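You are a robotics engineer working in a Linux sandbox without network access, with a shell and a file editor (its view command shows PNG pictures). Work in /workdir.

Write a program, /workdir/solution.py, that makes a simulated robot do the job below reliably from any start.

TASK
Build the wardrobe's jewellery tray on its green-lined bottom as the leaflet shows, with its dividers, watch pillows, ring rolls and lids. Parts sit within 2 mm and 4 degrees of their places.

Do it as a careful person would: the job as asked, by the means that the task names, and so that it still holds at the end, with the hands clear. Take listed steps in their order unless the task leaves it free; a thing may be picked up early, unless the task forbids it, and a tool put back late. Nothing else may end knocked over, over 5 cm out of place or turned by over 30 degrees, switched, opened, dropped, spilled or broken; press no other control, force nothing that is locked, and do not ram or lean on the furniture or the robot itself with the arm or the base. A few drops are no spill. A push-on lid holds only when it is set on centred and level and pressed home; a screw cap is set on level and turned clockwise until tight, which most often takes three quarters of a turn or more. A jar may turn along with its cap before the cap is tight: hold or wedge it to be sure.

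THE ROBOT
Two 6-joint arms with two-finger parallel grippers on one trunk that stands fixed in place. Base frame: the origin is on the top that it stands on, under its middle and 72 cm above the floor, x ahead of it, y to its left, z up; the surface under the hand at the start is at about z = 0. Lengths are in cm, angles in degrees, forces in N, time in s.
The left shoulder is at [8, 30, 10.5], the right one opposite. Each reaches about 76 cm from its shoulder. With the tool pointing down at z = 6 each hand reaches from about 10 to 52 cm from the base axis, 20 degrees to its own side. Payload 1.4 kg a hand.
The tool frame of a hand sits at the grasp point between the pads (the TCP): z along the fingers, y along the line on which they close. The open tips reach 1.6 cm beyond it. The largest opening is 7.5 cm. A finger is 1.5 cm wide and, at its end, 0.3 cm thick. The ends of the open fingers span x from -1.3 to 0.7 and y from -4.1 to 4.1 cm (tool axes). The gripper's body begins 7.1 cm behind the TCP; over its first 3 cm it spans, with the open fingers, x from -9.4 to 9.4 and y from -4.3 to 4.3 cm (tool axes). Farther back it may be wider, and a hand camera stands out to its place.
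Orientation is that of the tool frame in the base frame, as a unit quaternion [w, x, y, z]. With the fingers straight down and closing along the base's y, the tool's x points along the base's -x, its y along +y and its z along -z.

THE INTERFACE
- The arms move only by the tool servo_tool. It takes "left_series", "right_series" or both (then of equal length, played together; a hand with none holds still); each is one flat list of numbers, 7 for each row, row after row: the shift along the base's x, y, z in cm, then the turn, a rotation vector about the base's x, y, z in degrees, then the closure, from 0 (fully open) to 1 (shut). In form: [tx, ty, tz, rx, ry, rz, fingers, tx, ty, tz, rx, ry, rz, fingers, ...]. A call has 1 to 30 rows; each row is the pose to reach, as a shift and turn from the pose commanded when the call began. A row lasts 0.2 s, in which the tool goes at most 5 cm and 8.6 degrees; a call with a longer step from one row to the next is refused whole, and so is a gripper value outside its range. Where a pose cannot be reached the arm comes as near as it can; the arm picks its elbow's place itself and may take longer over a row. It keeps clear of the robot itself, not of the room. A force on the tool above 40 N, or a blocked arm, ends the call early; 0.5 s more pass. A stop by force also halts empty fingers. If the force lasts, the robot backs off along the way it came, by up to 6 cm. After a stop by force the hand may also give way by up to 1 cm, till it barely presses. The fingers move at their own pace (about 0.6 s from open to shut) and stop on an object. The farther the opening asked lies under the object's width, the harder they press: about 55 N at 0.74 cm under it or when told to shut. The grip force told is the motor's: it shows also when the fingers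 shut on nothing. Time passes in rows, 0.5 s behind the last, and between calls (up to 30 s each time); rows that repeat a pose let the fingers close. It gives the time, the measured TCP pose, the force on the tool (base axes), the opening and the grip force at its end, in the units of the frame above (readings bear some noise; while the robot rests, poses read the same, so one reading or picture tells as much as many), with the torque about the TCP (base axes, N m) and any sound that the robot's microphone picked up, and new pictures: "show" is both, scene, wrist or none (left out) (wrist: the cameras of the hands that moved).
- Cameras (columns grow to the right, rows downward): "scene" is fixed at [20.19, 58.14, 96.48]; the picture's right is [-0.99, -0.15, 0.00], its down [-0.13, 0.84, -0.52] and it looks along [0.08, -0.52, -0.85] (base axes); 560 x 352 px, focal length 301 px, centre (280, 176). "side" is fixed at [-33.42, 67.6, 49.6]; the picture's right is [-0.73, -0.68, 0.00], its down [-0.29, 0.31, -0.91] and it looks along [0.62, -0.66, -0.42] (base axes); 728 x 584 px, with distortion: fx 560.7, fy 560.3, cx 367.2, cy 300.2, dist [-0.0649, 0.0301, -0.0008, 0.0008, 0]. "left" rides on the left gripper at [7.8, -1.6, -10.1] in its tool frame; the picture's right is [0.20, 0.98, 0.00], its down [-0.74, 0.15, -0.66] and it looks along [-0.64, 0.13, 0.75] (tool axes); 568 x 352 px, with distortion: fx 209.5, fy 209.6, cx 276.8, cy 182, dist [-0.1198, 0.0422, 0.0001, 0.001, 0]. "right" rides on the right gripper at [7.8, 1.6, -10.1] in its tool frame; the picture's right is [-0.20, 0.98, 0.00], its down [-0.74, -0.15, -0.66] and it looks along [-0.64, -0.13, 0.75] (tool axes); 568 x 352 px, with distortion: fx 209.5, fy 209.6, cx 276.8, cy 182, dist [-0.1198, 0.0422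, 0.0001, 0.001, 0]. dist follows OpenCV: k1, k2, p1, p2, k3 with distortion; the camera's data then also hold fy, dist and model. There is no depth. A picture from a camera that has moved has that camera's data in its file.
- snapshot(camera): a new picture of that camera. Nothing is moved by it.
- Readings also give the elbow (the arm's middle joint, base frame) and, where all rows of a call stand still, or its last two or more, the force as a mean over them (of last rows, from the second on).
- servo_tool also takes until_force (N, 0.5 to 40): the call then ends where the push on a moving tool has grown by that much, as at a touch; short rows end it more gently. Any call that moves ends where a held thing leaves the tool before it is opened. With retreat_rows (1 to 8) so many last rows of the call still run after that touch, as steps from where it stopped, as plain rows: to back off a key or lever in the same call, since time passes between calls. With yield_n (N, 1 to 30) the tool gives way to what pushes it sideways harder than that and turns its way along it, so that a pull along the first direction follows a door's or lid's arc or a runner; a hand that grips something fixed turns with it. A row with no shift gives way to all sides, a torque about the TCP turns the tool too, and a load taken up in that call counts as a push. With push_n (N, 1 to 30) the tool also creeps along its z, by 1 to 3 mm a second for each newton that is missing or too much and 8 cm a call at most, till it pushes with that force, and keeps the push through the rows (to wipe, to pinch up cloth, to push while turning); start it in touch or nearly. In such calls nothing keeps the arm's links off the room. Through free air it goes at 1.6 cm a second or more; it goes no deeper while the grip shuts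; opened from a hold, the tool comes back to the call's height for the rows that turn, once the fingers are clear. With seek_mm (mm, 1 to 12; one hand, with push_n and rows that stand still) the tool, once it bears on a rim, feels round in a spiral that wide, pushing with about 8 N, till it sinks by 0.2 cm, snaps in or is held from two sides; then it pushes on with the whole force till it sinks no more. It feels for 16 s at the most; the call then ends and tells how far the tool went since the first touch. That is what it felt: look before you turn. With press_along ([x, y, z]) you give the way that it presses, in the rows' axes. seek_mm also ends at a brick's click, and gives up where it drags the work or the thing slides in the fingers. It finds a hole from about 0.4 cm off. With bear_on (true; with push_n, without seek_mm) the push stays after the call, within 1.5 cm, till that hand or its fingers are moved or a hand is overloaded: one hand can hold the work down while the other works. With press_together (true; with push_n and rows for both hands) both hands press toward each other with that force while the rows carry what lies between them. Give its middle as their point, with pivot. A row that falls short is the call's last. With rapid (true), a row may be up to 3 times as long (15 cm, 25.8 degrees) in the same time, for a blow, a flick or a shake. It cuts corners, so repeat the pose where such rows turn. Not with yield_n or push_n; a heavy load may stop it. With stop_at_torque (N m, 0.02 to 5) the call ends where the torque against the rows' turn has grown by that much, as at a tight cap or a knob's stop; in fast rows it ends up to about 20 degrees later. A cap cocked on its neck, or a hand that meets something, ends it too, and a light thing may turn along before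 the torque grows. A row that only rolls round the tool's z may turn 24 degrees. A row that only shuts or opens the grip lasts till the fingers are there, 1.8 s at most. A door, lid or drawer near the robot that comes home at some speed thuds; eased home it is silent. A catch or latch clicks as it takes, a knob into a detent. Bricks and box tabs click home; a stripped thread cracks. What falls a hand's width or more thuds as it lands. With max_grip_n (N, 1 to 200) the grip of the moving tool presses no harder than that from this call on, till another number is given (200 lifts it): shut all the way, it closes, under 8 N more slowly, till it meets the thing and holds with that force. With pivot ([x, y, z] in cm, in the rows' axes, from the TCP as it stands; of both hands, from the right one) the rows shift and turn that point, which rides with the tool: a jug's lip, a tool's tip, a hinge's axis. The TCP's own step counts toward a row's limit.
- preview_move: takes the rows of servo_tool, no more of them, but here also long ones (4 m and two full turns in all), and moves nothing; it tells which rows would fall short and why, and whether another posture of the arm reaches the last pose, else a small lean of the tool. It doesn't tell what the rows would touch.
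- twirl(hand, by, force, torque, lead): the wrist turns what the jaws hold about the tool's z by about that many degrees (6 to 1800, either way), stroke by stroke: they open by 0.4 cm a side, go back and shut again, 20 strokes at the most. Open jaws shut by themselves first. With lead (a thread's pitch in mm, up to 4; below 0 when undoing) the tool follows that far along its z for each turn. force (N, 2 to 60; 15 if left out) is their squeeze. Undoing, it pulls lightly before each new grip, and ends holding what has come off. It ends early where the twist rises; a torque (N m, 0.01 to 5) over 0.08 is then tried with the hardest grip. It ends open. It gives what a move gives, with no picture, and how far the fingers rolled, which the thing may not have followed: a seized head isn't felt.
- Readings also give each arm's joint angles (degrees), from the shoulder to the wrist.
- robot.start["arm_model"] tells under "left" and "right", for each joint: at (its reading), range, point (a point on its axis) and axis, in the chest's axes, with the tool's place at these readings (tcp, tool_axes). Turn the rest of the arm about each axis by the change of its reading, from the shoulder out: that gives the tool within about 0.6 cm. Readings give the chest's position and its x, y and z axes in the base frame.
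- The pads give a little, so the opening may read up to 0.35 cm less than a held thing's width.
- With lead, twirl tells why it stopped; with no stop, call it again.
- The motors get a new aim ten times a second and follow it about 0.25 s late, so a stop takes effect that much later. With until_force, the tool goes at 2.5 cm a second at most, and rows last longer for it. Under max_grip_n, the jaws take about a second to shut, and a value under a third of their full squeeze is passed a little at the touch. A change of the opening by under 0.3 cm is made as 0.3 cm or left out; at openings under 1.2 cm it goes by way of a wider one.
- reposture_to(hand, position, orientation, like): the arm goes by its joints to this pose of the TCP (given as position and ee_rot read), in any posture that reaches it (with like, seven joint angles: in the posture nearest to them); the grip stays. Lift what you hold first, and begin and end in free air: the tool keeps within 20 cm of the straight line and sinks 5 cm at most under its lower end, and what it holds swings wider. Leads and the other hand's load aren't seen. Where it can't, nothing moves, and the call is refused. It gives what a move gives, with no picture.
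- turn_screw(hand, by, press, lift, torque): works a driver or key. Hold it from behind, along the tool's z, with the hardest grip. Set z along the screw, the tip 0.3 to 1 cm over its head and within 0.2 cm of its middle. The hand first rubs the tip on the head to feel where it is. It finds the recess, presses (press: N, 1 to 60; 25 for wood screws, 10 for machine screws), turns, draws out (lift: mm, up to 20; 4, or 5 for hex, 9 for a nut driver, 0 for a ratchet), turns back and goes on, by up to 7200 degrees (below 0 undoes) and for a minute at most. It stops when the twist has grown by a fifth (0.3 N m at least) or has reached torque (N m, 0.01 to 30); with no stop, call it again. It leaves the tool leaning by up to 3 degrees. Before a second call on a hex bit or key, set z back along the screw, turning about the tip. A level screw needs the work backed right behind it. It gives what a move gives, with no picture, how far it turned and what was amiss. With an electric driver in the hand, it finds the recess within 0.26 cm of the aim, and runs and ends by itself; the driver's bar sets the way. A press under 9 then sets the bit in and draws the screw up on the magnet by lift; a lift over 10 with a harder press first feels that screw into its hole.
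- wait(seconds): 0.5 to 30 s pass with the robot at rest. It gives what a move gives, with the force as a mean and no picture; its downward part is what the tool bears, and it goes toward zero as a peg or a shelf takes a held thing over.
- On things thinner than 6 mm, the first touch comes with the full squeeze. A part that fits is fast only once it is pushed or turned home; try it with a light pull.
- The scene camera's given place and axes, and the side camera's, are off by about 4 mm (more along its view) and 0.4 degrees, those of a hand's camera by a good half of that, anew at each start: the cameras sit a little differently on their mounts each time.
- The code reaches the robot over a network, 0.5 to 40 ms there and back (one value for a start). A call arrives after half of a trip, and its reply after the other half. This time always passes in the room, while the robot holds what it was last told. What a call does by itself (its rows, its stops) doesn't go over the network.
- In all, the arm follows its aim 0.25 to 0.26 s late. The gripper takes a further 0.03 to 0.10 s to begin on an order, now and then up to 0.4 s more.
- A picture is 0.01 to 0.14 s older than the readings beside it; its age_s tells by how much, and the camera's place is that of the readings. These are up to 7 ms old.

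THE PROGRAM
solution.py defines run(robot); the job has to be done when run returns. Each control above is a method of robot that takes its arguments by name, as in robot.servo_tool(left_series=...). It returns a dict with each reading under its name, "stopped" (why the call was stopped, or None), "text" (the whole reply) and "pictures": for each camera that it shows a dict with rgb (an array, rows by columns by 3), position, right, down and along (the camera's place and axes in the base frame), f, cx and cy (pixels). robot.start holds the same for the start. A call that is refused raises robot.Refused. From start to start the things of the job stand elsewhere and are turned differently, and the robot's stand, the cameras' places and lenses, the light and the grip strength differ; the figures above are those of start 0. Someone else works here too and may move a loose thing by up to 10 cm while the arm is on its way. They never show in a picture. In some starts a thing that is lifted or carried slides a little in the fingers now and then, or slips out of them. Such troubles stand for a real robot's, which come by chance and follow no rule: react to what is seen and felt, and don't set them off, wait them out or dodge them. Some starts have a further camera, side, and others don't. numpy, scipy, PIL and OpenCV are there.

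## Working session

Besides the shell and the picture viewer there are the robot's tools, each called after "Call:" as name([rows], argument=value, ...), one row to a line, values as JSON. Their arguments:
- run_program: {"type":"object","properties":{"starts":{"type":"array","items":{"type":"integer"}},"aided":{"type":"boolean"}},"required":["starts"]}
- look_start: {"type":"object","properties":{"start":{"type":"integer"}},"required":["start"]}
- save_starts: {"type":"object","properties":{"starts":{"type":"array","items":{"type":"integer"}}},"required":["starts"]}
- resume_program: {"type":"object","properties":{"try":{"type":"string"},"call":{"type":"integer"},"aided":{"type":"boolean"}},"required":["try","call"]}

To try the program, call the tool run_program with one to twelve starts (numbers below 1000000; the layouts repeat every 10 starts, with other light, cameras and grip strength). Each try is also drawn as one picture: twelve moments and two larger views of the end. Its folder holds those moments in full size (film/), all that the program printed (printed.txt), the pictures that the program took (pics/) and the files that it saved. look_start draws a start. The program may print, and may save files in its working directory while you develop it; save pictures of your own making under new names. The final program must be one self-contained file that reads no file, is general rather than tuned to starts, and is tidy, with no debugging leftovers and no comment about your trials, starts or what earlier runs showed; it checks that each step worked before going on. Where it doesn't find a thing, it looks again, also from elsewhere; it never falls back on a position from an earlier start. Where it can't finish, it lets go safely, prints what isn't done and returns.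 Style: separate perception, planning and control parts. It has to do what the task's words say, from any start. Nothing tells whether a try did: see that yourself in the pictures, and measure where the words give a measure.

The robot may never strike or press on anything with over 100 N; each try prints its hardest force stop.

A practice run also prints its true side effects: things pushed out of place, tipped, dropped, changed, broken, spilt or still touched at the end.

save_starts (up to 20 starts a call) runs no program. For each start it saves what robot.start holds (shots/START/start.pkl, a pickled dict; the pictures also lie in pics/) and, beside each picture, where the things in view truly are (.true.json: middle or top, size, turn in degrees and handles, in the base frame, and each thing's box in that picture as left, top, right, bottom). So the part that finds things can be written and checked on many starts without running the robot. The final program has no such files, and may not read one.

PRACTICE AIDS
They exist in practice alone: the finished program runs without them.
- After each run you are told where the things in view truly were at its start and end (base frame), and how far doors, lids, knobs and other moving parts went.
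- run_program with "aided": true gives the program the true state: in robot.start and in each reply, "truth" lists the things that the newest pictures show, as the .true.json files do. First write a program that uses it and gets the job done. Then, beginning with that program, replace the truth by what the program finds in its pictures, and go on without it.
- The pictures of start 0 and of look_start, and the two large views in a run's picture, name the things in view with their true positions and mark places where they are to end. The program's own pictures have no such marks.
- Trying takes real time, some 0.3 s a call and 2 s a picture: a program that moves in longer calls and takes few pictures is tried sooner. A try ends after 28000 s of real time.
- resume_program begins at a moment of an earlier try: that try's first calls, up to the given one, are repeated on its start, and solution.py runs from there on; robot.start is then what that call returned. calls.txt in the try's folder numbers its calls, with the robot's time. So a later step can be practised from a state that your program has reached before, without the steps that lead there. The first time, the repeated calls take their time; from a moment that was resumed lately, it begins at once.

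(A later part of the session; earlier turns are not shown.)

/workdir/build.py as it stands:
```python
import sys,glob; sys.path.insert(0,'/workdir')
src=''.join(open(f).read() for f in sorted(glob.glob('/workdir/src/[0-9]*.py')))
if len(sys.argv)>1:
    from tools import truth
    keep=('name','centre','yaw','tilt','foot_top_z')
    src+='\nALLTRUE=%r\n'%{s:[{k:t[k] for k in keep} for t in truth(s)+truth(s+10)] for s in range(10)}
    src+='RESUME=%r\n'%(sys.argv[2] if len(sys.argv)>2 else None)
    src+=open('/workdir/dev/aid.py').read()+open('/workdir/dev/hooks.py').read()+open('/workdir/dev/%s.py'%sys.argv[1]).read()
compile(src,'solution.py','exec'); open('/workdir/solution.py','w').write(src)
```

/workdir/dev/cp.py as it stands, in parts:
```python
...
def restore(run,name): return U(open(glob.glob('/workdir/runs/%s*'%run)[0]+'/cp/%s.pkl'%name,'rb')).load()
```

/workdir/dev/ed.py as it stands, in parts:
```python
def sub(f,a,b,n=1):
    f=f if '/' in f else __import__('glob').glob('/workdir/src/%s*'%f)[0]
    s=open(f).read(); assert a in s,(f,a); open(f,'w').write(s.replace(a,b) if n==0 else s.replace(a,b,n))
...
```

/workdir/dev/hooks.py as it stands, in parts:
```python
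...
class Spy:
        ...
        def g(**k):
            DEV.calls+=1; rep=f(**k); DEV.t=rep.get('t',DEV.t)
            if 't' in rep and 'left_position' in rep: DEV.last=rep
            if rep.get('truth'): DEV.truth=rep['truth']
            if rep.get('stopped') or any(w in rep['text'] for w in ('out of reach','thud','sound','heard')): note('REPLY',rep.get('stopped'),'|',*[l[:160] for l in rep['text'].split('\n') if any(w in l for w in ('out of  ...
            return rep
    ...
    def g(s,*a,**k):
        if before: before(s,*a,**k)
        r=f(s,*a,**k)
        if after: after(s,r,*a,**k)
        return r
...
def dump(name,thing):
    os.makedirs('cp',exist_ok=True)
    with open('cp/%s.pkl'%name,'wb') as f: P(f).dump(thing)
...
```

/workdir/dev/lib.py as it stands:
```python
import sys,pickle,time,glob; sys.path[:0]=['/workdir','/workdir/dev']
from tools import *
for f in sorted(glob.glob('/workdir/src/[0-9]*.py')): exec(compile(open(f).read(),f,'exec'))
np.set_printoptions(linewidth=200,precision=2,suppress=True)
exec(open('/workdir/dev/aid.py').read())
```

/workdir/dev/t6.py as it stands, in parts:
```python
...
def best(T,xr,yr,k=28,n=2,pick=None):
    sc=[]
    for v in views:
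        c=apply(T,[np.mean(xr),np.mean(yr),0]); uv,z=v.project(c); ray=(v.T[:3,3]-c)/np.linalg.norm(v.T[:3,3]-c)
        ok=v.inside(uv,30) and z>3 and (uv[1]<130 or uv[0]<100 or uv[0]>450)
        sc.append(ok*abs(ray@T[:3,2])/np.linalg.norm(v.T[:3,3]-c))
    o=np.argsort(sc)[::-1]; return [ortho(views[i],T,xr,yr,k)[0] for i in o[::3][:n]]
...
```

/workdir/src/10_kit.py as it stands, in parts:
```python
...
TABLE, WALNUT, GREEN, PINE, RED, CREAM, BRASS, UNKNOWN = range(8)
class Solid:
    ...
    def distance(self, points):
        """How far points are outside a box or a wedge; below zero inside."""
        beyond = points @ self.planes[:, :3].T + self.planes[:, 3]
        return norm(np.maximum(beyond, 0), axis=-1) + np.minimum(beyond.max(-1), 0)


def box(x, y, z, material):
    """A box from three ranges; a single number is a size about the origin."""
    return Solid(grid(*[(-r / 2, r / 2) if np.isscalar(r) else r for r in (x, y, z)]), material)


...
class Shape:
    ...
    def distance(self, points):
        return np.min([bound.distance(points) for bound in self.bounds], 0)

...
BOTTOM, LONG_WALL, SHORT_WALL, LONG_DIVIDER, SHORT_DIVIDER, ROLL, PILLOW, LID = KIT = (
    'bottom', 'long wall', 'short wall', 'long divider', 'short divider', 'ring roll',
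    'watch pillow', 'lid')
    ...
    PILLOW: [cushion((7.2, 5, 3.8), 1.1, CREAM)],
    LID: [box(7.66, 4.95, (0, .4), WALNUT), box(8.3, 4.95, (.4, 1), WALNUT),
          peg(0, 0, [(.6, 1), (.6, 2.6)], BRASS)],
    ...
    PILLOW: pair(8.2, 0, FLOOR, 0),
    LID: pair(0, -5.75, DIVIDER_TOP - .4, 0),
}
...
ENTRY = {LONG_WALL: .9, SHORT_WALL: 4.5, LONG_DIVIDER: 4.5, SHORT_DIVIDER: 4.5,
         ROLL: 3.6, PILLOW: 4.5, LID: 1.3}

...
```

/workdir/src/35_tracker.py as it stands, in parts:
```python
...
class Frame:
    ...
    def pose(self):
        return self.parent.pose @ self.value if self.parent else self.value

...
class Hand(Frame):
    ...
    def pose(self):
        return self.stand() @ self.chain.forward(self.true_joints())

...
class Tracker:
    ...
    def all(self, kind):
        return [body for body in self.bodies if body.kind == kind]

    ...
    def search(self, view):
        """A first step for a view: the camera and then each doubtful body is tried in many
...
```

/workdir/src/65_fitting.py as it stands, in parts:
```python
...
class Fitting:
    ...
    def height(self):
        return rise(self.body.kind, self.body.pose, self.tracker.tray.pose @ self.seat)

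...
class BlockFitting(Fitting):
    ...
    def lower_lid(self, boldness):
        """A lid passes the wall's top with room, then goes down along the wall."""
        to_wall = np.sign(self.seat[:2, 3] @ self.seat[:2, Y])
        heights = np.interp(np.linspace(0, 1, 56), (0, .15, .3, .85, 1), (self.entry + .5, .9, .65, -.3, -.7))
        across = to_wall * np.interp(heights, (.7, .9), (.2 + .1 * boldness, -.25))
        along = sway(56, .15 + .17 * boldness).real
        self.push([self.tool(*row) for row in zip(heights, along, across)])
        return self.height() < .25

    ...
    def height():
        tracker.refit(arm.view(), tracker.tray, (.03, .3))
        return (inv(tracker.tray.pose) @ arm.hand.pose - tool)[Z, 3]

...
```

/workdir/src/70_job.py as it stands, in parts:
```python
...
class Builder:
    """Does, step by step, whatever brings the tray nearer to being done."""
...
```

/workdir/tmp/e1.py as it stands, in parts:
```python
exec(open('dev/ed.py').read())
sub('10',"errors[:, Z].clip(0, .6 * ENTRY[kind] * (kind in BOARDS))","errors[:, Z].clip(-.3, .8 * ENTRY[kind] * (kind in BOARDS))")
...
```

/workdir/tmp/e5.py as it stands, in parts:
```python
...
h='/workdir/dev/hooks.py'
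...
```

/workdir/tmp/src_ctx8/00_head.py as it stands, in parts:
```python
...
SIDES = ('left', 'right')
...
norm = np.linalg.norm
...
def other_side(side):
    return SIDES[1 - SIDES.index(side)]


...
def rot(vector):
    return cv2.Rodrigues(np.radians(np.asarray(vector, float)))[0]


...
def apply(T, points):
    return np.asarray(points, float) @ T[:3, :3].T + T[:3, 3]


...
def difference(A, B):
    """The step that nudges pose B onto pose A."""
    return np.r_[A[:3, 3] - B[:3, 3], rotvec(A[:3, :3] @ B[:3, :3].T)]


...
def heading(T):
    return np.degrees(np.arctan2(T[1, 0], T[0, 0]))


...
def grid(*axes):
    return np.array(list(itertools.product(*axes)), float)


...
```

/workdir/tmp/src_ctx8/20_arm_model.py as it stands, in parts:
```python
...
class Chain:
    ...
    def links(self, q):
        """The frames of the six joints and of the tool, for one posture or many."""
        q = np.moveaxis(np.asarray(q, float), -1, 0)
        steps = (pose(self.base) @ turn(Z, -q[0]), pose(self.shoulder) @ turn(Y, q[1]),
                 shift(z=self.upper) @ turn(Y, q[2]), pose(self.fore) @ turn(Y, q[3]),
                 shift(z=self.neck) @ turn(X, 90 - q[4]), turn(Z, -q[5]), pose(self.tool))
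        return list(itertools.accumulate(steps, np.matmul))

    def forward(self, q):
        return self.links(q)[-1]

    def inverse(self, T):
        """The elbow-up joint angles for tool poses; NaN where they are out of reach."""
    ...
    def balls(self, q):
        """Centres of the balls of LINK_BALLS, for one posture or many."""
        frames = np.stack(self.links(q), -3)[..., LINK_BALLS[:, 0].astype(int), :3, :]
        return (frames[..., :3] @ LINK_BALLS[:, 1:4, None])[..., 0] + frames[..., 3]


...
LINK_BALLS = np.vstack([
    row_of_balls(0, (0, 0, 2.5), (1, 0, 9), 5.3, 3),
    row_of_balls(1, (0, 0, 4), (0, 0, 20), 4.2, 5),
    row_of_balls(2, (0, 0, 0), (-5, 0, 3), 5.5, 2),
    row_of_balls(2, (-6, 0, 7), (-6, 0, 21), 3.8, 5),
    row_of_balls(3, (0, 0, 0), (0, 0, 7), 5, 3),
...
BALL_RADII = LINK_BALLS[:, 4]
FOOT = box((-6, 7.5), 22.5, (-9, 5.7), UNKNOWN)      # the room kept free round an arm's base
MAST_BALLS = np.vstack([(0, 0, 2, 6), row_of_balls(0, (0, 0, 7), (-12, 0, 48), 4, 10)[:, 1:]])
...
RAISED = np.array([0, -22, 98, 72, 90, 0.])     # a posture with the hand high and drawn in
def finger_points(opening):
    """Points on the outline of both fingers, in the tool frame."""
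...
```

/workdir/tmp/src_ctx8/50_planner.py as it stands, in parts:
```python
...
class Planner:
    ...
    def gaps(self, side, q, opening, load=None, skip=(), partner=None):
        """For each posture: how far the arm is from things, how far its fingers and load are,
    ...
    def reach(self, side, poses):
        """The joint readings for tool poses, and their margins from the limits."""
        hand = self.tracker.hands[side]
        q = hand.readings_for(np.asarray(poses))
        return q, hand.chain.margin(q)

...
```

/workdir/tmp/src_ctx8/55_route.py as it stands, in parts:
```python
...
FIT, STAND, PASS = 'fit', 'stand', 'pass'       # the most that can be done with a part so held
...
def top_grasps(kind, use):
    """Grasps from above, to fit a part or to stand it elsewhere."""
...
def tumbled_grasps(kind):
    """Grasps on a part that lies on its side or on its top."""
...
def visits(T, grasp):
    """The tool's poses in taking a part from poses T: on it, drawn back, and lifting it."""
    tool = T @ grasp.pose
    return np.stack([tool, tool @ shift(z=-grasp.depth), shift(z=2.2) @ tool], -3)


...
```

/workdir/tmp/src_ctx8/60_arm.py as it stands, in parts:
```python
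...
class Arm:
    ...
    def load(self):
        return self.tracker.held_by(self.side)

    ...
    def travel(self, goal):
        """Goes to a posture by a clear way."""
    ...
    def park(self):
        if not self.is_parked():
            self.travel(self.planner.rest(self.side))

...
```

View /workdir/tmp/a.png

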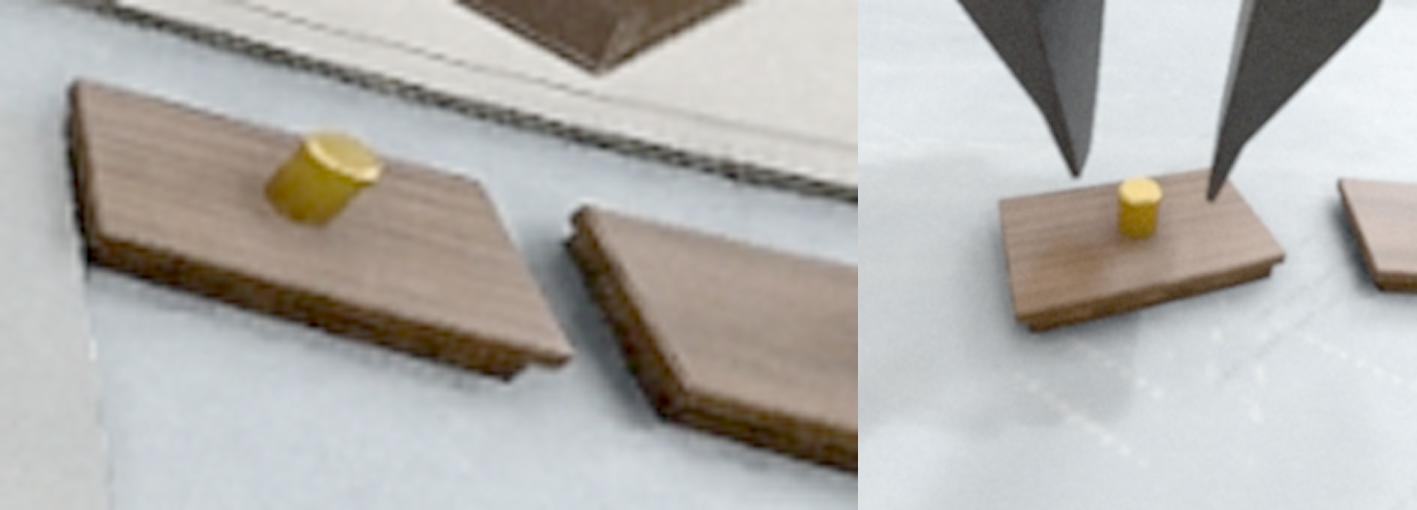

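```bash
cd /workdir; cat > tmp/e2.py <<'EOF'
exec(open('dev/ed.py').read())
sub('10',"box(7.66, 4.95, (0, .4), WALNUT), box(8.3, 4.95, (.4, 1), WALNUT)","box(7.66, 4.95, (0, .6), WALNUT), box(8.3, 4.95, (.6, 1), WALNUT)")
sub('10',"DIVIDER_TOP - .4","DIVIDER_TOP - .6")
sub('10',"LID: 1.3}","LID: 1.5}")
sub('65',"(self.entry + .5, .9, .65, -.3, -.7))","(self.entry + .5, 1.1, .85, -.2, -.6))")
sub('65',"np.interp(heights, (.7, .9),","np.interp(heights, (.9, 1.1),")
sub('65',"return self.height() < .25","return self.height() < .35")
EOF
python tmp/e2.py; cat src/20_arm_model.py; cat dev/cp.py; ls runs/023_start71/cp | tail -22 | tr '\n' ' '; ls runs/023_start73/cp | tail -25| tr '\n' ' '
```

```text
# ======================================================================================
# Models: the arms
# ======================================================================================

class Chain:
    """Nominal kinematics of an arm: a turret, three pitch joints, a wrist yaw and a roll."""

    def __init__(self, start, side):
        model, joints = start['arm_model'][side], [0, 1, 3, 4, 5, 6]
        mirror = -np.sign(model['axis'][0][Z])
        sense, zero = np.array([mirror, 1, 1, 1, mirror, mirror]), np.array([0, 0, 0, 0, 90, 0])
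        at = zero + sense * (np.array(model['at'])[joints] - zero)
        self.limits = np.sort(zero + sense * (np.array(model['range'])[joints].T - zero), 0).T
        chest = np.array(start['chest position'])
        points = np.array(model['point'])[joints] + chest
        self.base = points[0] * (1, 1, 0)
        turret = flat(*self.base, -at[0])
        _, shoulder, elbow, wrist, yaw_joint, _ = apply(inv(turret), points)
        along = rot((0, at[1:4].sum(), 0))[:, Z]
        self.shoulder = shoulder * (1, 0, 1)
        self.upper = norm(elbow - shoulder)
        self.fore = rot((0, -at[1:3].sum(), 0)) @ (elbow - wrist) * (-1, 0, -1)
        self.neck = (yaw_joint - wrist) @ along
        centre = apply(turret, wrist + self.neck * along)
        self.tool = np.array(model['tool_axes']) @ (model['tcp'] + chest - centre)

    def links(self, q):
        """The frames of the six joints and of the tool, for one posture or many."""
        q = np.moveaxis(np.asarray(q, float), -1, 0)
        steps = (pose(self.base) @ turn(Z, -q[0]), pose(self.shoulder) @ turn(Y, q[1]),
                 shift(z=self.upper) @ turn(Y, q[2]), pose(self.fore) @ turn(Y, q[3]),
                 shift(z=self.neck) @ turn(X, 90 - q[4]), turn(Z, -q[5]), pose(self.tool))
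        return list(itertools.accumulate(steps, np.matmul))

    def forward(self, q):
        return self.links(q)[-1]

    def inverse(self, T):
        """The elbow-up joint angles for tool poses; NaN where they are out of reach."""
        wrist = T[..., :3, 3] - T[..., :3, :3] @ self.tool - self.base
        azimuth = np.degrees(np.arctan2(wrist[..., Y], wrist[..., X]))
        R = turn(Z, -azimuth) @ T
        pitch = np.arctan2(R[..., 0, 2], R[..., 2, 2]) % (2 * np.pi)
        out = np.hypot(wrist[..., X], wrist[..., Y]) - self.shoulder[X] - self.neck * np.sin(pitch)
        up = wrist[..., Z] - self.shoulder[Z] - self.neck * np.cos(pitch)
        a, b = self.upper, norm(self.fore)
        with np.errstate(invalid='ignore'):
            bend = np.arccos((out ** 2 + up ** 2 - a * a - b * b) / (2 * a * b))
        lift = np.arctan2(out, up) - np.arctan2(b * np.sin(bend), a + b * np.cos(bend))
        elbow = bend - np.arctan2(self.fore[X], self.fore[Z])
        yaw = np.arccos(np.clip(-R[..., 1, 2], -1, 1))
        roll = -np.arctan2(R[..., 1, 0], R[..., 1, 1])
        angles = (-np.radians(azimuth), lift, elbow, pitch - lift - elbow, yaw, roll)
        return np.degrees(np.stack(angles, -1))

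    def margin(self, q):
        """How far postures are from a joint limit, from a straight elbow, or from having the
        wrist over the base."""
        room = np.minimum(q - self.limits[:, 0], self.limits[:, 1] - q).min(-1)
        out = self.links(q * (0, 1, 1, 1, 1, 1))[4][..., X, 3] - self.base[X]
        return np.nan_to_num(np.min([room, (q[..., 2] - 28) / 2, 3 * (out - 9)], 0), nan=-90)

    def balls(self, q):
        """Centres of the balls of LINK_BALLS, for one posture or many."""
        frames = np.stack(self.links(q), -3)[..., LINK_BALLS[:, 0].astype(int), :3, :]
        return (frames[..., :3] @ LINK_BALLS[:, 1:4, None])[..., 0] + frames[..., 3]


def row_of_balls(link, start, end, radius, count):
    return np.c_[np.full(count, link), np.linspace(start, end, count), np.full(count, radius)]


# Balls that enclose an arm behind its fingers: link, centre in that link's frame, radius.
LINK_BALLS = np.vstack([
    row_of_balls(0, (0, 0, 2.5), (1, 0, 9), 5.3, 3),
    row_of_balls(1, (0, 0, 4), (0, 0, 20), 4.2, 5),
    row_of_balls(2, (0, 0, 0), (-5, 0, 3), 5.5, 2),
    row_of_balls(2, (-6, 0, 7), (-6, 0, 21), 3.8, 5),
    row_of_balls(3, (0, 0, 0), (0, 0, 7), 5, 3),
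    row_of_balls(4, (-6, 0, 0), (0, 0, 3), 4.6, 2),
    row_of_balls(6, (-6.5, -2.2, -10), (-6.5, 2.2, -10), 3.4, 2),
    row_of_balls(6, (-2.5, -2.2, -10), (-2.5, 2.2, -10), 3.4, 2),
    row_of_balls(6, (1.5, 0, -12), (5, 0, -12), 2.2, 2),
    row_of_balls(6, (8, 0, -11), (8, 0, -11), 3.4, 1),
])
BALL_RADII = LINK_BALLS[:, 4]
FOOT = box((-6, 7.5), 22.5, (-9, 5.7), UNKNOWN)      # the room kept free round an arm's base
MAST_BALLS = np.vstack([(0, 0, 2, 6), row_of_balls(0, (0, 0, 7), (-12, 0, 48), 4, 10)[:, 1:]])

# Cuts through a finger in the tool frame: z, least x, greatest x, thickness.
FINGER_CUTS = ((1.55, -.8, .6, .22), (-2, -3.3, .9, .6), (-5.5, -5, 1.2, 2.4),
               (-7.3, -5.5, 1.2, 2.4))
FINGERTIP = FINGER_CUTS[0][0]
FULL_OPENING = 7.5
RAISED = np.array([0, -22, 98, 72, 90, 0.])     # a posture with the hand high and drawn in


def finger_points(opening):
    """Points on the outline of both fingers, in the tool frame."""
    points = []
    for a, b in zip(FINGER_CUTS, FINGER_CUTS[1:-1]):
        for z, low, high, thickness in np.linspace(a, b, 4, endpoint=False):
            outer = opening / 2 + thickness
            across = np.linspace(low, high, 2 + int((high - low) / .8))
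            points.append(grid(across, (-outer, outer), (z,)))
    return np.vstack(points)


def gripper_shape(side, opening, grow=.25):
    """What the gripper hides from a camera, drawn slightly too large."""
    mirror = 1 if side == 'left' else -1
    solids = [Solid([(x, sign * (opening / 2 + y), z + grow) for z, low, high, thickness in cuts
                     for x in (low - grow, high + grow) for y in (-.6 * grow, thickness + grow)],
                    UNKNOWN)
              for sign in (-1, 1) for cuts in zip(FINGER_CUTS, FINGER_CUTS[1:])]
    rack = mirror * (opening / 2 + np.array([-3.8, 2]))
    solids.append(Solid(grid((-1.5, .7), rack, (-8, -6.1)), UNKNOWN))
    solids.append(Solid(grid((-9, .1), (-5.8 * mirror, 5.4 * mirror), (-14, -6.9)), UNKNOWN))
    return Shape(solids)


def read_pose(reply, side):
    w, x, y, z = reply[side + '_ee_rot']
    return pose(reply[side + '_position'], Rotation.from_quat((x, y, z, w)).as_matrix())
exec(open('/workdir/dev/lib.py').read())
class Spy: pass
DEV=SimpleNamespace(robot=None)
class U(pickle.Unpickler):
    def persistent_load(s,k): return None if k=='robot' else globals()[k[6:]] if k.startswith('class:') else SHAPES[k]
    def find_class(s,m,n): return globals()[n] if n in globals() and not m.startswith(('numpy','types','builtins')) else super().find_class(m,n)
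def restore(run,name): return U(open(glob.glob('/workdir/runs/%s*'%run)[0]+'/cp/%s.pkl'%name,'rb')).load()
0192.pkl 0202.pkl 0221.pkl 0230.pkl 0249.pkl 0254.pkl 0269.pkl 0278.pkl 0289.pkl 0296.pkl 0311.pkl 0322.pkl 0335.pkl 0348.pkl 0361.pkl search0021_13.pkl search0269_5.pkl search0311_5.pkl search0322_5.pkl search0335_5.pkl search0348_5.pkl search0361_5.pkl 0166.pkl 0184.pkl 0193.pkl 0212.pkl 0221.pkl 0239.pkl 0248.pkl 0268.pkl 0274.pkl 0289.pkl 0300.pkl 0312.pkl 0319.pkl 0332.pkl 0345.pkl 0358.pkl 0370.pkl 0383.pkl search0023_13.pkl search0289_5.pkl search0332_5.pkl search0345_5.pkl search0358_5.pkl search0370_5.pkl search0383_5.pkl 
```

```bash
cd /workdir; python build.py; cat > dev/t50.py <<'EOF'
exec(open('dev/cp.py').read())
for run,cp in (('023_start71','0296'),('023_start73','0319')):
    b=restore(run,cp)[0]; tr=b.tracker; pl=b.planner
    body=[x for x in tr.all(ROLL) if x.place is None][0]
    print(run,body.middle,heading(body.pose)); print(tr.hands['right'].chain.limits.T)
    gs=top_grasps(ROLL,STAND)+tumbled_grasps(ROLL)
    gs=[g for g in gs if (body.pose@g.pose)[Z,Z]<-.5]
    tools=np.array([visits(body.pose,g) for g in gs])
    q,m=pl.reach('right',tools)
    for i in np.argsort(-m.min(1))[:12]:
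        print(i,'%.1f'%m[i].min(),m[i].round(1),q[i,0].round(),pl.gaps('right',q[i],gs[i].opening,skip=(body,)).min(0).round(1),gs[i].use,'%.1f'%gs[i].cost)
EOF
python dev/t50.py
```

```text
023_start71 [ 15.52 -40.92   1.62] 19.64985525660764
[[-173.  -88.    2.  -88.    2. -118.]
 [ 148.  118.  175.   88.  178.  118.]]
75 23.7 [23.7 24.7 23.7] [ 12. -14. 146.  56.  67.  27.] [ 4.4  5.   0.7 -0.2] stand 7.0
59 23.1 [27.3 23.1 24. ] [ 18. -11. 143.  58.  73.  34.] [4.5 4.5 1.  0.2] stand 4.3
41 22.8 [26.  22.8 23.6] [ 29. -16. 142.  58.  83.  48.] [6.1 4.9 1.4 0.4] stand 0.8
77 21.8 [29.1 21.8 22.9] [ 10.  -2. 142.  59.  64.  20.] [ 2.7  4.   0.7 -0.7] stand 7.8
7 21.8 [22.6 21.8 22.4] [107.  -4. 148.  58. 121. -46.] [13.8  6.1  1.4 -2.1] stand 3.3
57 20.9 [20.9 21.3 20.9] [ 23. -21. 146.  56.  78.  42.] [6.2 5.3 1.1 0.3] stand 3.5
50 20.9 [23.7 20.9 21.9] [ 50. -20. 141.  60. 102.  70.] [8.4 5.8 1.1 0.1] stand 3.5
48 20.9 [27.3 20.9 21.6] [ 41. -15. 139.  61.  94.  61.] [7.1 5.1 1.2 0.4] stand 2.7
43 20.8 [27.5 20.8 21.5] [ 23.  -6. 139.  61.  77.  41.] [4.6 4.  1.3 0.2] stand 1.7
40 20.8 [20.8 20.8 20.8] [ 36. -23. 144.  57.  90.  56.] [7.6 5.6 1.5 0.2] stand 0.0
61 20.3 [27.2 20.3 21.1] [ 14.   0. 139.  61.  69.  28.] [ 2.8  3.5  1.  -0. ] stand 5.2
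21 20.1 [24.2 20.1 20.7] [ 98.  -8. 145.  61. 113. -60.] [12.3  6.1  1.  -1.6] stand 5.2
023_start73 [ -1.34 -43.85   1.59] -49.22206734433215
[[-173.  -88.    2.  -88.    2. -118.]
 [ 148.  118.  175.   88.  178.  118.]]
57 24.8 [26.6 24.8 26. ] [ 91. -15. 142.  56.  75.  38.] [10.1 11.   1.  -0.2] stand 3.5
75 24.0 [29.2 24.  25.4] [ 82.  -8. 142.  56.  64.  25.] [ 7.6  9.7  0.6 -0.2] stand 7.0
40 23.7 [26.4 23.7 24.7] [103. -18. 141.  58.  88.  51.] [12.7 12.6  1.5  0.1] stand 0.0
73 22.0 [22.1 22.  22.1] [ 85. -20. 146.  53.  69.  32.] [ 8.8 10.2  0.7 -0.6] stand 6.2
59 21.7 [28.7 21.7 22.8] [ 87.  -5. 138.  59.  70.  31.] [ 8.7 10.3  1.   0.1] stand 4.3
41 21.7 [28.3 21.7 22.5] [ 97. -10. 138.  60.  81.  44.] [11.2 11.8  1.4  0.3] stand 0.8
42 21.1 [21.7 21.1 21.7] [112. -24. 143.  56.  97.  59.] [14.1 13.4  1.4 -0. ] stand 0.8
50 20.5 [27.3 20.5 21.6] [115. -15. 138.  61. 100.  63.] [15.4 14.   1.1  0.3] stand 3.5
52 20.1 [23.7 20.1 21.5] [124. -18. 140.  61. 109.  71.] [16.6 14.1  1.   0.3] stand 4.3
77 20.0 [27.2 20.  21.2] [ 80.   3. 137.  61.  61.  18.] [6.4 9.2 0.6 0. ] stand 7.8
48 19.7 [26.2 19.7 20.5] [107. -10. 135.  62.  92.  56.] [13.9 13.5  1.1  0.4] stand 2.7
56 19.5 [20.4 19.5 20.3] [ 98. -25. 145.  54.  83.  46.] [11.5 11.7  1.1 -0.3] stand 2.7
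```

```bash
cd /workdir; grep -l preview dev/* | xargs ls -lt | head; grep -l "FOOT" dev/* | head; for f in $(grep -l preview dev/* | xargs ls -t | head -1); do cat $f; done
```

```text
-rw-r--r-- 1 agent agent 1337 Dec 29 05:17 dev/run_prev.py
def run(robot):
    b=Builder(robot); tr=b.tracker; rng=np.random.default_rng(1); out=[]
    for arm in b.arms.values(): arm.travel(np.r_[arm.hand.joints[0], RAISED[1:]])
    for side in SIDES:
        arm,oth=b.arms[side],b.arms[other_side(side)]; oth.park(); arm.travel(np.r_[0,RAISED[1:]]); ch=arm.hand.chain; sg=1 if side=='left' else -1
        n=0
        while n<260:
            p=rng.uniform((-8,-36,2),(22,46,30))*(1,sg,1); T=pose(p,rot((0,0,rng.uniform(0,360)))@rot(rng.normal(size=3)*(15,15,0))@rot((0,180,0)))
            q=ch.inverse(T)
            if not ch.margin(q)>2: continue
            way=np.linspace(arm.posture(),q,31)[1:]; way=arm.posture()+(q-arm.posture())*np.r_[np.linspace(.1,.6,8),np.linspace(.62,1,22)][:,None]
            g=b.planner.present_gaps(side,way)[:,3]
            if g.min()>5 or ch.margin(way).min()<2: continue
            steps=np.array([difference(P,arm.commanded) for P in ch.forward(way)])
            if norm(steps[:,3:],axis=1).max()>170: continue
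            try: r=robot.preview_move(**{side+'_series':np.c_[steps,np.zeros(30)].ravel().tolist()})
            except robot.Refused as e: print('refused',str(e)[:100]); n+=5; continue
            out.append((side,way,oth.hand.joints,r['text'])); n+=1
            if n<3: print(r['text'][:700])
    pickle.dump(out,open('prev.pkl','wb'))
```

```bash
cd /workdir; f=$(ls runs/*/prev.pkl); echo $f; python - <<EOF
import pickle,collections,re
o=pickle.load(open("$f".split()[0],'rb'))
c=collections.Counter(re.sub(r'[-\d.]+','#',x[3])[:420] for x in o)
for k,v in c.most_common(5): print(v,k)
print([x[3][:500] for x in o if 'itself' in x[3] or 'own' in x[3]][:2])
EOF
grep -l "prev.pkl" dev/*.py
```

```text
runs/017_start60/prev.pkl
262 every row is in reach
14 left hand would fall short: row # (row #: the arm would meet the robot's body; short by # cm and # degrees; no clear posture reaches the last pose from here; it does with the tool turned by [#, #, #] degrees about the base axes)
12 right hand would fall short: row # (row #: the arm would meet the robot's body; short by # cm and # degrees; no clear posture reaches the last pose from here; it does with the tool turned by [#, #, #] degrees about the base axes)
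7 right hand would fall short: row #, #, # (row #: the arm would meet the robot's body; short by # cm and # degrees; no clear posture reaches the last pose from here; it does with the tool turned by [#, #, #] degrees about the base axes)
7 right hand would fall short: row #, #, #, #, #, #, #, # (row #: the arm would meet the robot's body; short by # cm and # degrees; no clear posture reaches the last pose from here)
[]
dev/run_prev.py
dev/t29.py
dev/t30.py
```

```bash
cd /workdir; cat > dev/run_prev2.py <<'EOF'
def run(robot):
    b=Builder(robot); tr=b.tracker; rng=np.random.default_rng(1); out=[]
    for arm in b.arms.values(): arm.travel(np.r_[arm.hand.joints[0], RAISED[1:]])
    for side in SIDES:
        arm,oth=b.arms[side],b.arms[other_side(side)]; oth.park(); arm.travel(np.r_[0,RAISED[1:]]); ch=arm.hand.chain; sg=1 if side=='left' else -1
        n=0
        while n<(300 if side=='right' else 60):
            az=rng.uniform(-130,130); u=rot((0,0,az))[:,0]; R=rot((0,0,rng.uniform(0,360)))@rot(rng.normal(size=3)*(8,12,0))@rot((0,180,0))
            z=rng.choice([3.1,3.1,3.1,2,5,7]); op=rng.choice([3,4.5,7])
            P=np.array([pose(ch.base+r*u+(0,0,z),R) for r in np.linspace(21,7,27)]); q=ch.inverse(P)
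            room=np.nan_to_num(np.minimum(q-ch.limits[:,0],ch.limits[:,1]-q).min(-1),nan=-9); k=int((np.cumsum(room<1)==0).sum())
            if k<18: continue
            way=np.vstack([np.r_[q[0,0]/2,RAISED[1:5],q[0,5]/2],np.r_[q[0,0],RAISED[1:5],q[0,5]],q[:k]])
            steps=np.array([difference(T,arm.commanded) for T in ch.forward(way)])
            if norm(steps[:,3:],axis=1).max()>170: continue
            try: r=robot.preview_move(**{side+'_series':np.c_[steps,np.full(len(way),1-op/7.5)].ravel().tolist()})
            except robot.Refused as e: print('refused',str(e)[:100]); n+=5; continue
            out.append((side,way,op,r['text'])); n+=1
    pickle.dump(out,open('prev.pkl','wb'))
EOF
python build.py run_prev2
```

```text
(no output)
```

Call:
run_program(starts=[60], aided=true)

```text
start 60: the program ran to its end; ended at 25 s after 366 calls; force stops 0; side effects: none; picture: runs/024_start60/film.png
truly, at the start (base frame, cm): lined tray bottom middle [24.9, -1.6, 1.2], turned -160.0 degrees; long tray wall middle [22.2, 34.3, 3.2], turned -83.0 degrees; short tray wall middle [27.6, -24.2, 3.2], turned -179.0 degrees; long divider middle [31.1, 35.4, 2.7], turned -83.0 degrees; short divider middle [27.7, -33.2, 2.7], turned 1.0 degrees; watch pillow middle [55.3, 31.2, 1.9], turned -100.0 degrees; ring roll middle [29.1, -53.5, 1.6], turned -97.0 degrees; cell lid middle [42.7, -24.0, 1.3], turned -95.0 degrees; long tray wall middle [26.6, 34.9, 3.2], turned 97.0 degrees; short tray wall middle [27.6, -28.7, 3.2], turned 1.0 degrees; long divider middle [35.6, 36.0, 2.7], turned -83.0 degrees; short divider middle [27.7, -37.7, 2.7], turned 1.0 degrees; watch pillow middle [53.1, 7.4, 1.9], turned 46.0 degrees; ring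 roll middle [34.7, -51.8, 1.6], turned -85.0 degrees; cell lid middle [41.3, -45.9, 1.3], turned 100.0 degrees; long board holder middle [28.9, 35.1, 1.1], turned -83.0 degrees
truly, at the end (base frame, cm): lined tray bottom middle [24.9, -1.6, 1.2], turned -160.0 degrees; long tray wall middle [22.2, 34.3, 3.2], turned -83.0 degrees; short tray wall middle [27.6, -24.2, 3.2], turned -179.0 degrees; long divider middle [31.1, 35.4, 2.7], turned -83.0 degrees; short divider middle [27.7, -33.2, 2.7], turned 1.0 degrees; watch pillow middle [55.3, 31.2, 1.9], turned -100.0 degrees; ring roll middle [29.1, -53.5, 1.6], turned -97.0 degrees; cell lid middle [42.7, -24.0, 1.3], turned -95.0 degrees; long tray wall middle [26.6, 34.9, 3.2], turned 97.0 degrees; short tray wall middle [27.6, -28.7, 3.2], turned 1.0 degrees; long divider middle [35.6, 36.0, 2.7], turned -83.0 degrees; short divider middle [27.7, -37.7, 2.7], turned 1.0 degrees; watch pillow middle [53.1, 7.4, 1.9], turned 46.0 degrees; ring roll middle [34.7, -51.8, 1.6], turned -85.0 degrees; cell lid middle [41.3, -45.9, 1.3], turned 100.0 degrees; short board holder middle [27.7, -31.0, 1.1], turned -89.0 degrees
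```

```bash
cd /workdir; python build.py; cat > dev/t51.py <<'EOF'
exec(open('dev/cp.py').read())
import re, matplotlib; matplotlib.use('Agg'); import matplotlib.pyplot as plt
EOF
python -c "import matplotlib" 2>&1 | tail -1; cat > dev/t51.py <<'EOF'
exec(open('dev/cp.py').read())
import re
b=restore('023_start70',sorted(f[-8:-4] for f in glob.glob('runs/023_start70/cp/0*.pkl'))[0])[0]; tr=b.tracker
o=pickle.load(open('runs/024_start60/prev.pkl','rb'))
im=np.full((900,900,3),255,np.uint8); px=lambda p:(int(450-p[1]*20),int(450-p[0]*20))
hits=[]
for side,way,op,text in o:
    ch=tr.hands[side].chain
    m=re.search(r'fall short: row (\d+)',text)
    k=int(m.group(1))-1 if m else None
    if m and k<3: continue
    if m and 'body' not in text: print(text[:150]); continue
    T=ch.forward(way[-1 if k is None else k-1]); 
    tips=apply(T,grid((-.8,.6),(-op/2-.3,op/2+.3),(1.55,)))-ch.base
    hits.append((side,way,op,k))
    if T[2,3]<3.2:
        for a in tips: cv2.circle(im,px(a),2,(0,160,0) if k is None else (0,0,255) if side=='right' else (255,0,0),-1)
cv2.rectangle(im,px((-6,-11.25)),px((7.5,11.25)),(0,0,0),1); cv2.circle(im,px((0,0)),4,(0,0,0),-1)
cv2.imwrite('tmp/a.png',im); print(len(hits),sum(h[3] is not None for h in hits))
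pickle.dump(hits,open('tmp/hits.pkl','wb'))
EOF
python dev/t51.py | sort | uniq -c | tail -5
```

```text
ModuleNotFoundError: No module named 'matplotlib'
      1 306 305
```

View /workdir/tmp/a.png

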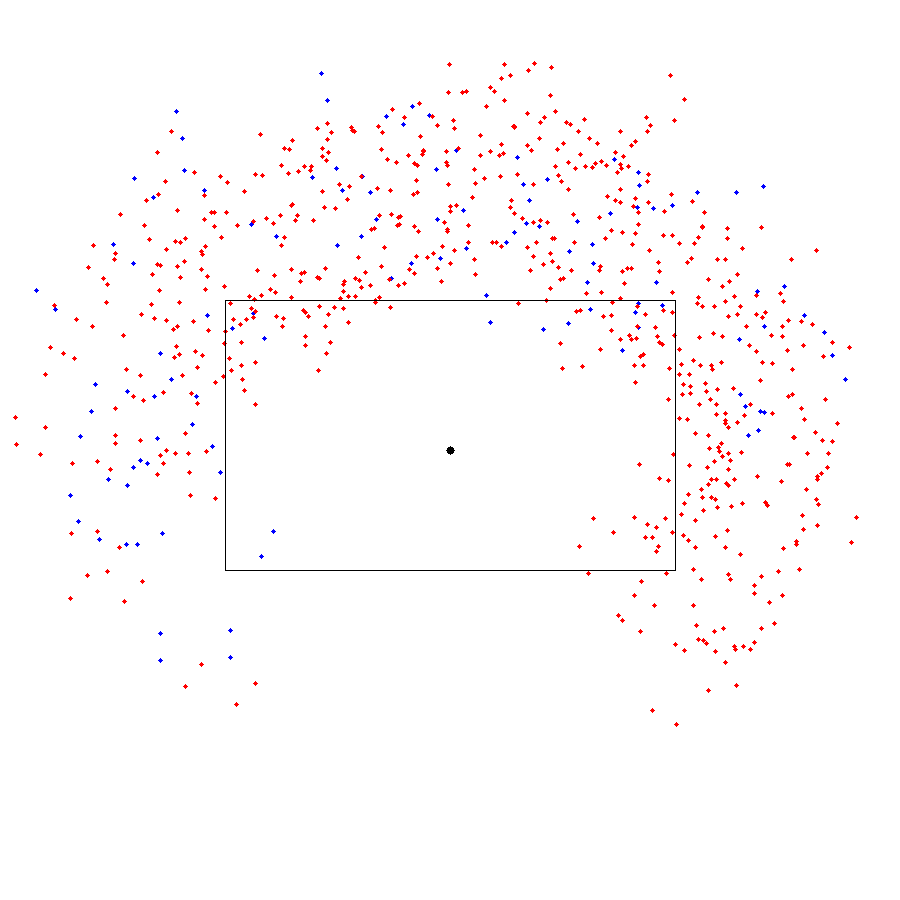

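```bash
cd /workdir; cat > dev/t52.py <<'EOF'
exec(open('dev/cp.py').read())
from scipy.optimize import least_squares
b=restore('023_start70',sorted(f[-8:-4] for f in glob.glob('runs/023_start70/cp/0*.pkl'))[0])[0]; tr=b.tracker
hits=[h for h in pickle.load(open('tmp/hits.pkl','rb')) if h[3] is not None]
D=[]
for side,way,op,k in hits:
    ch=tr.hands[side].chain; q=(way[k-1]+way[k])/2; T=ch.forward(q)
    c=np.vstack([ch.balls(q),apply(T,finger_points(op))])-ch.base; r=np.r_[BALL_RADII,np.zeros(len(finger_points(op)))]
    L=np.array(ch.links(q)); L[:,:3,3]-=ch.base
    D.append((c,r,L,op,q,side))
stand,hand,arm=np.searchsorted(LINK_BALLS[:,0],(2,6,7))
foot=np.array([(FOOT.distance(c[hand:])-r[hand:]).min() for c,r,*_ in D])
own=np.array([(norm(c[hand:,None]-c[None,:stand],axis=2)-r[:stand]-1-r[hand:,None]).min() for c,r,*_ in D])
mast=np.array([(cdist(c+tr.hands[s].chain.base,MAST_BALLS[:,:3])-MAST_BALLS[:,3]-.5-r[:,None]).min() for c,r,L,op,q,s in D])
g=np.min([foot,own,mast],0); P=(0,5,25,50,75,95,100)
print('all',np.percentile(g,P).round(1)); 
for n,v in (('foot',foot),('own',own),('mast',mast)): print(n,(v==g).sum(),np.percentile(v[v==g],P).round(1) if (v==g).any() else '')
pickle.dump(D,open('tmp/D.pkl','wb'))
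az=np.array([-d[4][0] for d in D]); R=np.array([norm(d[2][6][:2,3]) for d in D]); z=np.array([d[2][6][2,3] for d in D])
for a in range(-140,140,20):
    s=(az>=a)&(az<a+20)
    if s.any(): print(a,s.sum(),'R',np.percentile(R[s],(0,50,100)).round(1),'foot',np.percentile(foot[s],(0,50,100)).round(1),'own',np.percentile(own[s],(0,50,100)).round(1))
EOF
python dev/t52.py
```

```text
all [-5.1 -3.7 -1.8 -0.8  0.1  1.5  2.4]
foot 156 [-3.7 -2.3 -1.2 -0.4  0.3  1.6  2.4]
own 148 [-5.1 -4.1 -2.7 -1.4 -0.3  1.5  2.2]
mast 1 [0.4 0.4 0.4 0.4 0.4 0.4 0.4]
-140 8 R [ 9.4 12.9 16.4] foot [-2.7 -0.7  3.1] own [-3.9 -1.5  1.5]
-120 16 R [11.6 14.3 16.4] foot [-2.3 -0.3  1.1] own [-3.5  2.4  4.3]
-100 19 R [13.2 14.8 17. ] foot [-0.9  0.8  2.9] own [-3.6  1.7  5.1]
-80 32 R [10.5 13.7 19.1] foot [-2.8 -0.2  3. ] own [-3.6  1.4  5.5]
-60 35 R [ 8.3 13.7 18.6] foot [-2.3 -0.4  3.5] own [-3.8 -0.2  4.4]
-40 27 R [ 8.3 12.7 17. ] foot [-3.6  0.3  2.9] own [-4.5 -0.3  3. ]
-20 28 R [ 7.8 12.9 18. ] foot [-1.9  1.7  5.1] own [-4.8  0.2  2.2]
0 24 R [ 8.3 13.2 17.5] foot [-1.   1.6  6.4] own [-5.1  0.1  2.1]
20 29 R [ 8.9 13.2 19.1] foot [-2.8 -0.1  3. ] own [-4.4  0.1  2.5]
40 31 R [ 8.3 13.2 19.6] foot [-3.7 -0.7  2.6] own [-4.6 -0.2  4.6]
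60 31 R [ 8.9 14.3 20.2] foot [-2.2 -0.1  2. ] own [-4.6  0.8  4.4]
80 14 R [12.6 14.8 18.6] foot [-0.4  0.5  2.9] own [-3.1  2.2  4.6]
100 5 R [12.1 13.7 17.5] foot [-2.   0.6  1.3] own [-3.6  0.7  2.1]
120 5 R [ 9.4 15.3 17.5] foot [-0.2  2.5  4. ] own [-4.4 -1.2  0.2]
```

```bash
cd /workdir; sed -n 110,175p src/50_planner.py
```

```text
            stops += wildness * self.rng.normal(size=stops.shape) * STRAY
            ways.append(np.vstack([start, stops, goal]))
        return sorted(ways, key=lambda way: norm(np.diff(way.T).T * (1, 1, 1, .6, .6, .4), axis=1).sum())

    def varied(self, way):
        """A way with some of its stops moved at random, and with more stops if it had few."""
        while len(way) < 6:
            longest = np.abs(np.diff(way, axis=0)).max(1).argmax()
            way = np.insert(way, longest + 1, way[longest:longest + 2].mean(0), 0)
        moved = np.r_[0, self.rng.random(len(way) - 2) < .5, 0]
        return way + np.outer(moved, self.rng.random() * self.rng.normal(size=6) * STRAY)

    def path(self, side, goal):
        """Postures from the present one to the goal: the shortest clear way of many tried. If
        none is clear, the best of them is varied until it is."""
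        hand = self.tracker.hands[side]
        ways = self.detours(hand.joints, goal)
        ends = ways[0][[0, -1]]
        at_ends = self.present_gaps(side, ends)

        def lack(q):
            """By what share postures miss the gaps wanted, which grow away from the ends."""
            away = np.abs(q[:, None] - ends).max(2, keepdims=True)
            wanted = np.minimum((3, 3, CRUISING_HEIGHT, 2.5), (at_ends + away / 12).min(1) - .2)
            missing = ((wanted - self.present_gaps(side, q)) / np.maximum(wanted, .5)).max(1)
            return .8 * missing.max() + .2 * missing.clip(0).mean()

        best, kept, least = [], ways[0], np.inf
        for trial in range(1500):
            way = ways[trial] if trial < len(ways) else self.varied(kept)
            if (hand.chain.margin(way[1:-1]) > LIMIT_MARGIN).all():
                q = along_way(way)
                if lack(q[::4]) + len(q) / 400 < least and (cost := lack(q) + len(q) / 400) < least:
                    best, kept, least = q, way, cost
            if least - len(best) / 400 < .04 + (trial > len(ways)) * trial / 2500:
                return best
        raise Trouble(f'there is no clear way for the {side} arm')

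    def rest(self, side):
        """A posture in which an arm is out of the other's way."""
        q = parked(side)
        return q[np.argmax(np.minimum(self.gaps(side, q, FULL_OPENING).min(1), 4))]

    def viewpoint(self, side, target, radius, lowest, unlike=()):
        """A posture, with the fingers above a height, from which a hand's camera sees the
        surroundings of a point closely and steeply, and not from where it has before."""
        hand, lens = self.tracker.hands[side], self.tracker.lenses[side]
        azimuth = np.degrees(np.arctan2(*(target - hand.chain.base)[1::-1])).clip(-100, 100)
        q = self.rng.uniform((-45 - azimuth, -45, 40, 55, 30, -112),
                             (45 - azimuth, 50, 135, 84, 150, 112), (5000, 6))
        tools = hand.pose_at(q)
        fine = (tools[:, Z, 3] > lowest) & (hand.chain.margin(q) > LIMIT_MARGIN) & (np.abs(q[:, 0]) < 95)
        q, cameras = q[fine], tools[fine] @ self.tracker.cameras[side].value
        points = target + radius * grid(*[np.linspace(-1, 1, 4)] * 2, (0,))
        rays = cameras[:, None, :3, 3] - points
        merit = (lens.shows(apply_each(inv(cameras), points)) * rays[..., Z] ** 2
                 / norm(rays, axis=2) ** 3).mean(1)
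        for place in unlike:
            merit *= np.minimum(1, norm(cameras[:, :3, 3] - place, axis=1) / 20)
        q = q[np.argsort(-merit / (1 + np.abs(q - hand.joints).sum(1) / 2000))[:60]]
        return q[np.argmax(np.minimum(self.present_gaps(side, q).min(1), 4))]
```

```bash
cd /workdir; cat > dev/t53.py <<'EOF'
exec(open('dev/cp.py').read())
from scipy.optimize import least_squares
D=pickle.load(open('tmp/D.pkl','rb'))
L=np.array([d[2] for d in D]); op=np.array([d[3] for d in D]); mir=np.array([1 if d[5]=='left' else -1 for d in D])
FP=np.array([finger_points(o) for o in op])
def seg(p,a,b):
    t=np.clip(((p-a[:,None])*(b-a)[:,None]).sum(-1)/((b-a)**2).sum(-1)[:,None],0,1); return norm(p-a[:,None]-t[...,None]*(b-a)[:,None],axis=-1)
def at(k,p): return L[:,k,:3,:3]@np.array(p,float)+L[:,k,:3,3]
def tool(p): return np.einsum('nij,nkj->nki',L[:,6,:3,:3],np.broadcast_to(p,(len(L),)+p.shape[-2:]))+L[:,6,None,:3,3]
names='r1 z1 x1 r2 a b h rp x0 x1b y z0 rb cx cz cr wr fx'.split()
p0=np.array([6,9,1,4,3.6,10,2,1.5,-8,2,3,-9,1.5,8,-11,3.4,4.6,0.])
def parts(p):
    r1,z1,x1,r2,a,b,h,rp,x0,xb,y,z0,rb,cx,cz,cr,wr,fx=p
    body=grid(np.linspace(x0,xb,7),np.linspace(-y,y,4),(z0,z0-3))
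    pts=np.concatenate([tool(FP),tool(body),tool(np.array([[cx,0,cz]])),at(4,(-6,0,0))[:,None],at(4,(0,0,3))[:,None]],1)
    r=np.r_[np.full(FP.shape[1],fx),np.full(len(body),rb),cr,wr,wr]; kind=np.r_[np.zeros(FP.shape[1]),np.ones(len(body)),2,3,3]
    d1=seg(pts,at(0,(0,0,0)),at(0,(x1,0,z1)))-r1
    d2=seg(pts,at(1,(0,0,0)),at(1,(0,0,22)))-r2
    d3=norm(np.maximum(np.abs(pts)-(a,b,h),0),axis=-1)-rp
    return np.stack([d1,d2,d3],1)-r,kind
def res(p): return np.r_[parts(p)[0].min((1,2)),.05*(p-p0)]
rng=np.random.default_rng(0); best=None
for i in range(6):
    s=least_squares(res,p0+rng.normal(size=len(p0))*(i>0),loss='soft_l1',f_scale=.3,max_nfev=40)
    if best is None or s.cost<best.cost: best=s
print(dict(zip(names,best.x.round(1)))); r=best.fun[:len(L)]; print(np.percentile(r,(0,2,10,25,50,75,90,98,100)).round(2))
d,kind=parts(best.x); import collections
i=d.reshape(len(L),-1).argmin(1); print(collections.Counter(zip(i//d.shape[2],kind[i%d.shape[2]])))
EOF
time python dev/t53.py
```

```text
{'r1': np.float64(3.3), 'z1': np.float64(8.8), 'x1': np.float64(-0.3), 'r2': np.float64(2.0), 'a': np.float64(13.1), 'b': np.float64(14.6), 'h': np.float64(8.3), 'rp': np.float64(0.3), 'x0': np.float64(-9.9), 'x1b': np.float64(3.7), 'y': np.float64(6.5), 'z0': np.float64(-2.7), 'rb': np.float64(-0.3), 'cx': np.float64(11.5), 'cz': np.float64(-12.1), 'cr': np.float64(-0.1), 'wr': np.float64(3.9), 'fx': np.float64(-0.3)}
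[-0.   -0.   -0.   -0.   -0.   -0.   -0.   -0.    0.01]
Counter({(np.int64(2), np.float64(1.0)): 267, (np.int64(2), np.float64(0.0)): 35, (np.int64(1), np.float64(2.0)): 1, (np.int64(2), np.float64(2.0)): 1, (np.int64(0), np.float64(1.0)): 1})
real	0m53.195s
user	0m49.233s
sys	0m4.125s
```

```bash
cd /workdir; sed -i 's/d3=norm(np.maximum(np.abs(pts)-(a,b,h),0),axis=-1)-rp/e=np.abs(pts)-(a,b,h); d3=norm(np.maximum(e,0),axis=-1)+np.minimum(e[...,:2].max(-1),0)*(e.max(-1)<0)-rp/' dev/t53.py; sed -i "s/print(dict(zip(names,best.x.round(1))))/print(*['%s=%.1f'%x for x in zip(names,best.x)])/; s/print(collections.Counter(zip(i\/\/d.shape\[2\],kind\[i%d.shape\[2\]\])))/print(collections.Counter(zip((i\/\/d.shape[2]).tolist(),kind[i%d.shape[2]].tolist())))/" dev/t53.py; time python dev/t53.py
```

```text
r1=3.9 z1=10.6 x1=4.4 r2=1.9 a=4.3 b=12.6 h=6.9 rp=0.3 x0=-9.3 x1b=-0.2 y=5.0 z0=-5.1 rb=-0.3 cx=6.3 cz=-9.1 cr=1.8 wr=3.9 fx=-1.3
[-3.56 -2.28 -1.07 -0.41 -0.    0.36  0.81  1.45  1.99]
Counter({(0, 1.0): 97, (2, 0.0): 89, (0, 2.0): 84, (2, 1.0): 23, (0, 0.0): 10, (2, 2.0): 2})
real	0m47.434s
user	0m44.789s
sys	0m2.607s
```

```bash
cd /workdir; grep -h "REPLY" runs/*/log.txt | sed 's/^\[[0-9|]*\] *//' | sed 's/[0-9]\+/#/g' | cut -c1-330 | sort | uniq -c | sort -rn | head -12; python - <<'EOF'
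import pickle,re
o=pickle.load(open('/workdir/runs/024_start60/prev.pkl','rb'))
for x in o[:3]: print(x[3][:600])
EOF
```

```text
      4 REPLY None | left hand out of reach, approached as far as the arm can: row # (row #: the arm would meet the robot's body; short by #.# cm and #.# degrees)
      3 REPLY stopped in row # (left hand): the held thing left the tool; the commanded pose is now the measured one |
      3 REPLY None | right hand out of reach, approached as far as the arm can: row # (row #: the arm would meet the other arm; short by #.# cm and #.# degrees)
      3 REPLY None | left hand out of reach, approached as far as the arm can: row # (row #: joint # at its end (# is at the shoulder); short by #.# cm and #.# degrees)
      1 REPLY stopped in row # (right hand): the held thing left the tool; the commanded pose is now the measured one |
      1 REPLY stopped in row # (left hand): the force on the tool passed its limit at # N (the readings are from after the stop); the commanded pose is now the measured one |
      1 REPLY stopped in row # (left hand): the arm was blocked; the commanded pose is now the measured one | left hand out of reach, approached as far as the arm can: row # (row #: joint # at its end (# is at the shoulder); short by #.# cm and #.# degrees)
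      1 REPLY None | left hand out of reach, approached as far as the arm can: row # (row #: the arm can't take that pose from this posture; short by #.# cm and #.# degrees)
      1 REPLY None | heard: thud, thud
left hand would fall short: row 11, 12, 13, 14, 15, 16, 17, 18, 19, 20, 21, 22, 23, 24, 25, 26, 27, 28, 29 (row 11: the arm would meet the robot's body; short by 0.8 cm and 0.0 degrees; no clear posture reaches the last pose from here)
left hand would fall short: row 15, 16, 17, 18, 19, 20, 21, 22, 23, 24, 25, 26, 27, 28, 29 (row 15: the arm would meet the robot's body; short by 0.6 cm and 0.0 degrees; no clear posture reaches the last pose from here)
left hand would fall short: row 18, 19, 20, 21, 22, 23, 24, 25, 26, 27, 28, 29 (row 18: the arm would meet the robot's body; short by 0.7 cm and 0.0 degrees; no clear posture reaches the last pose from here)
```

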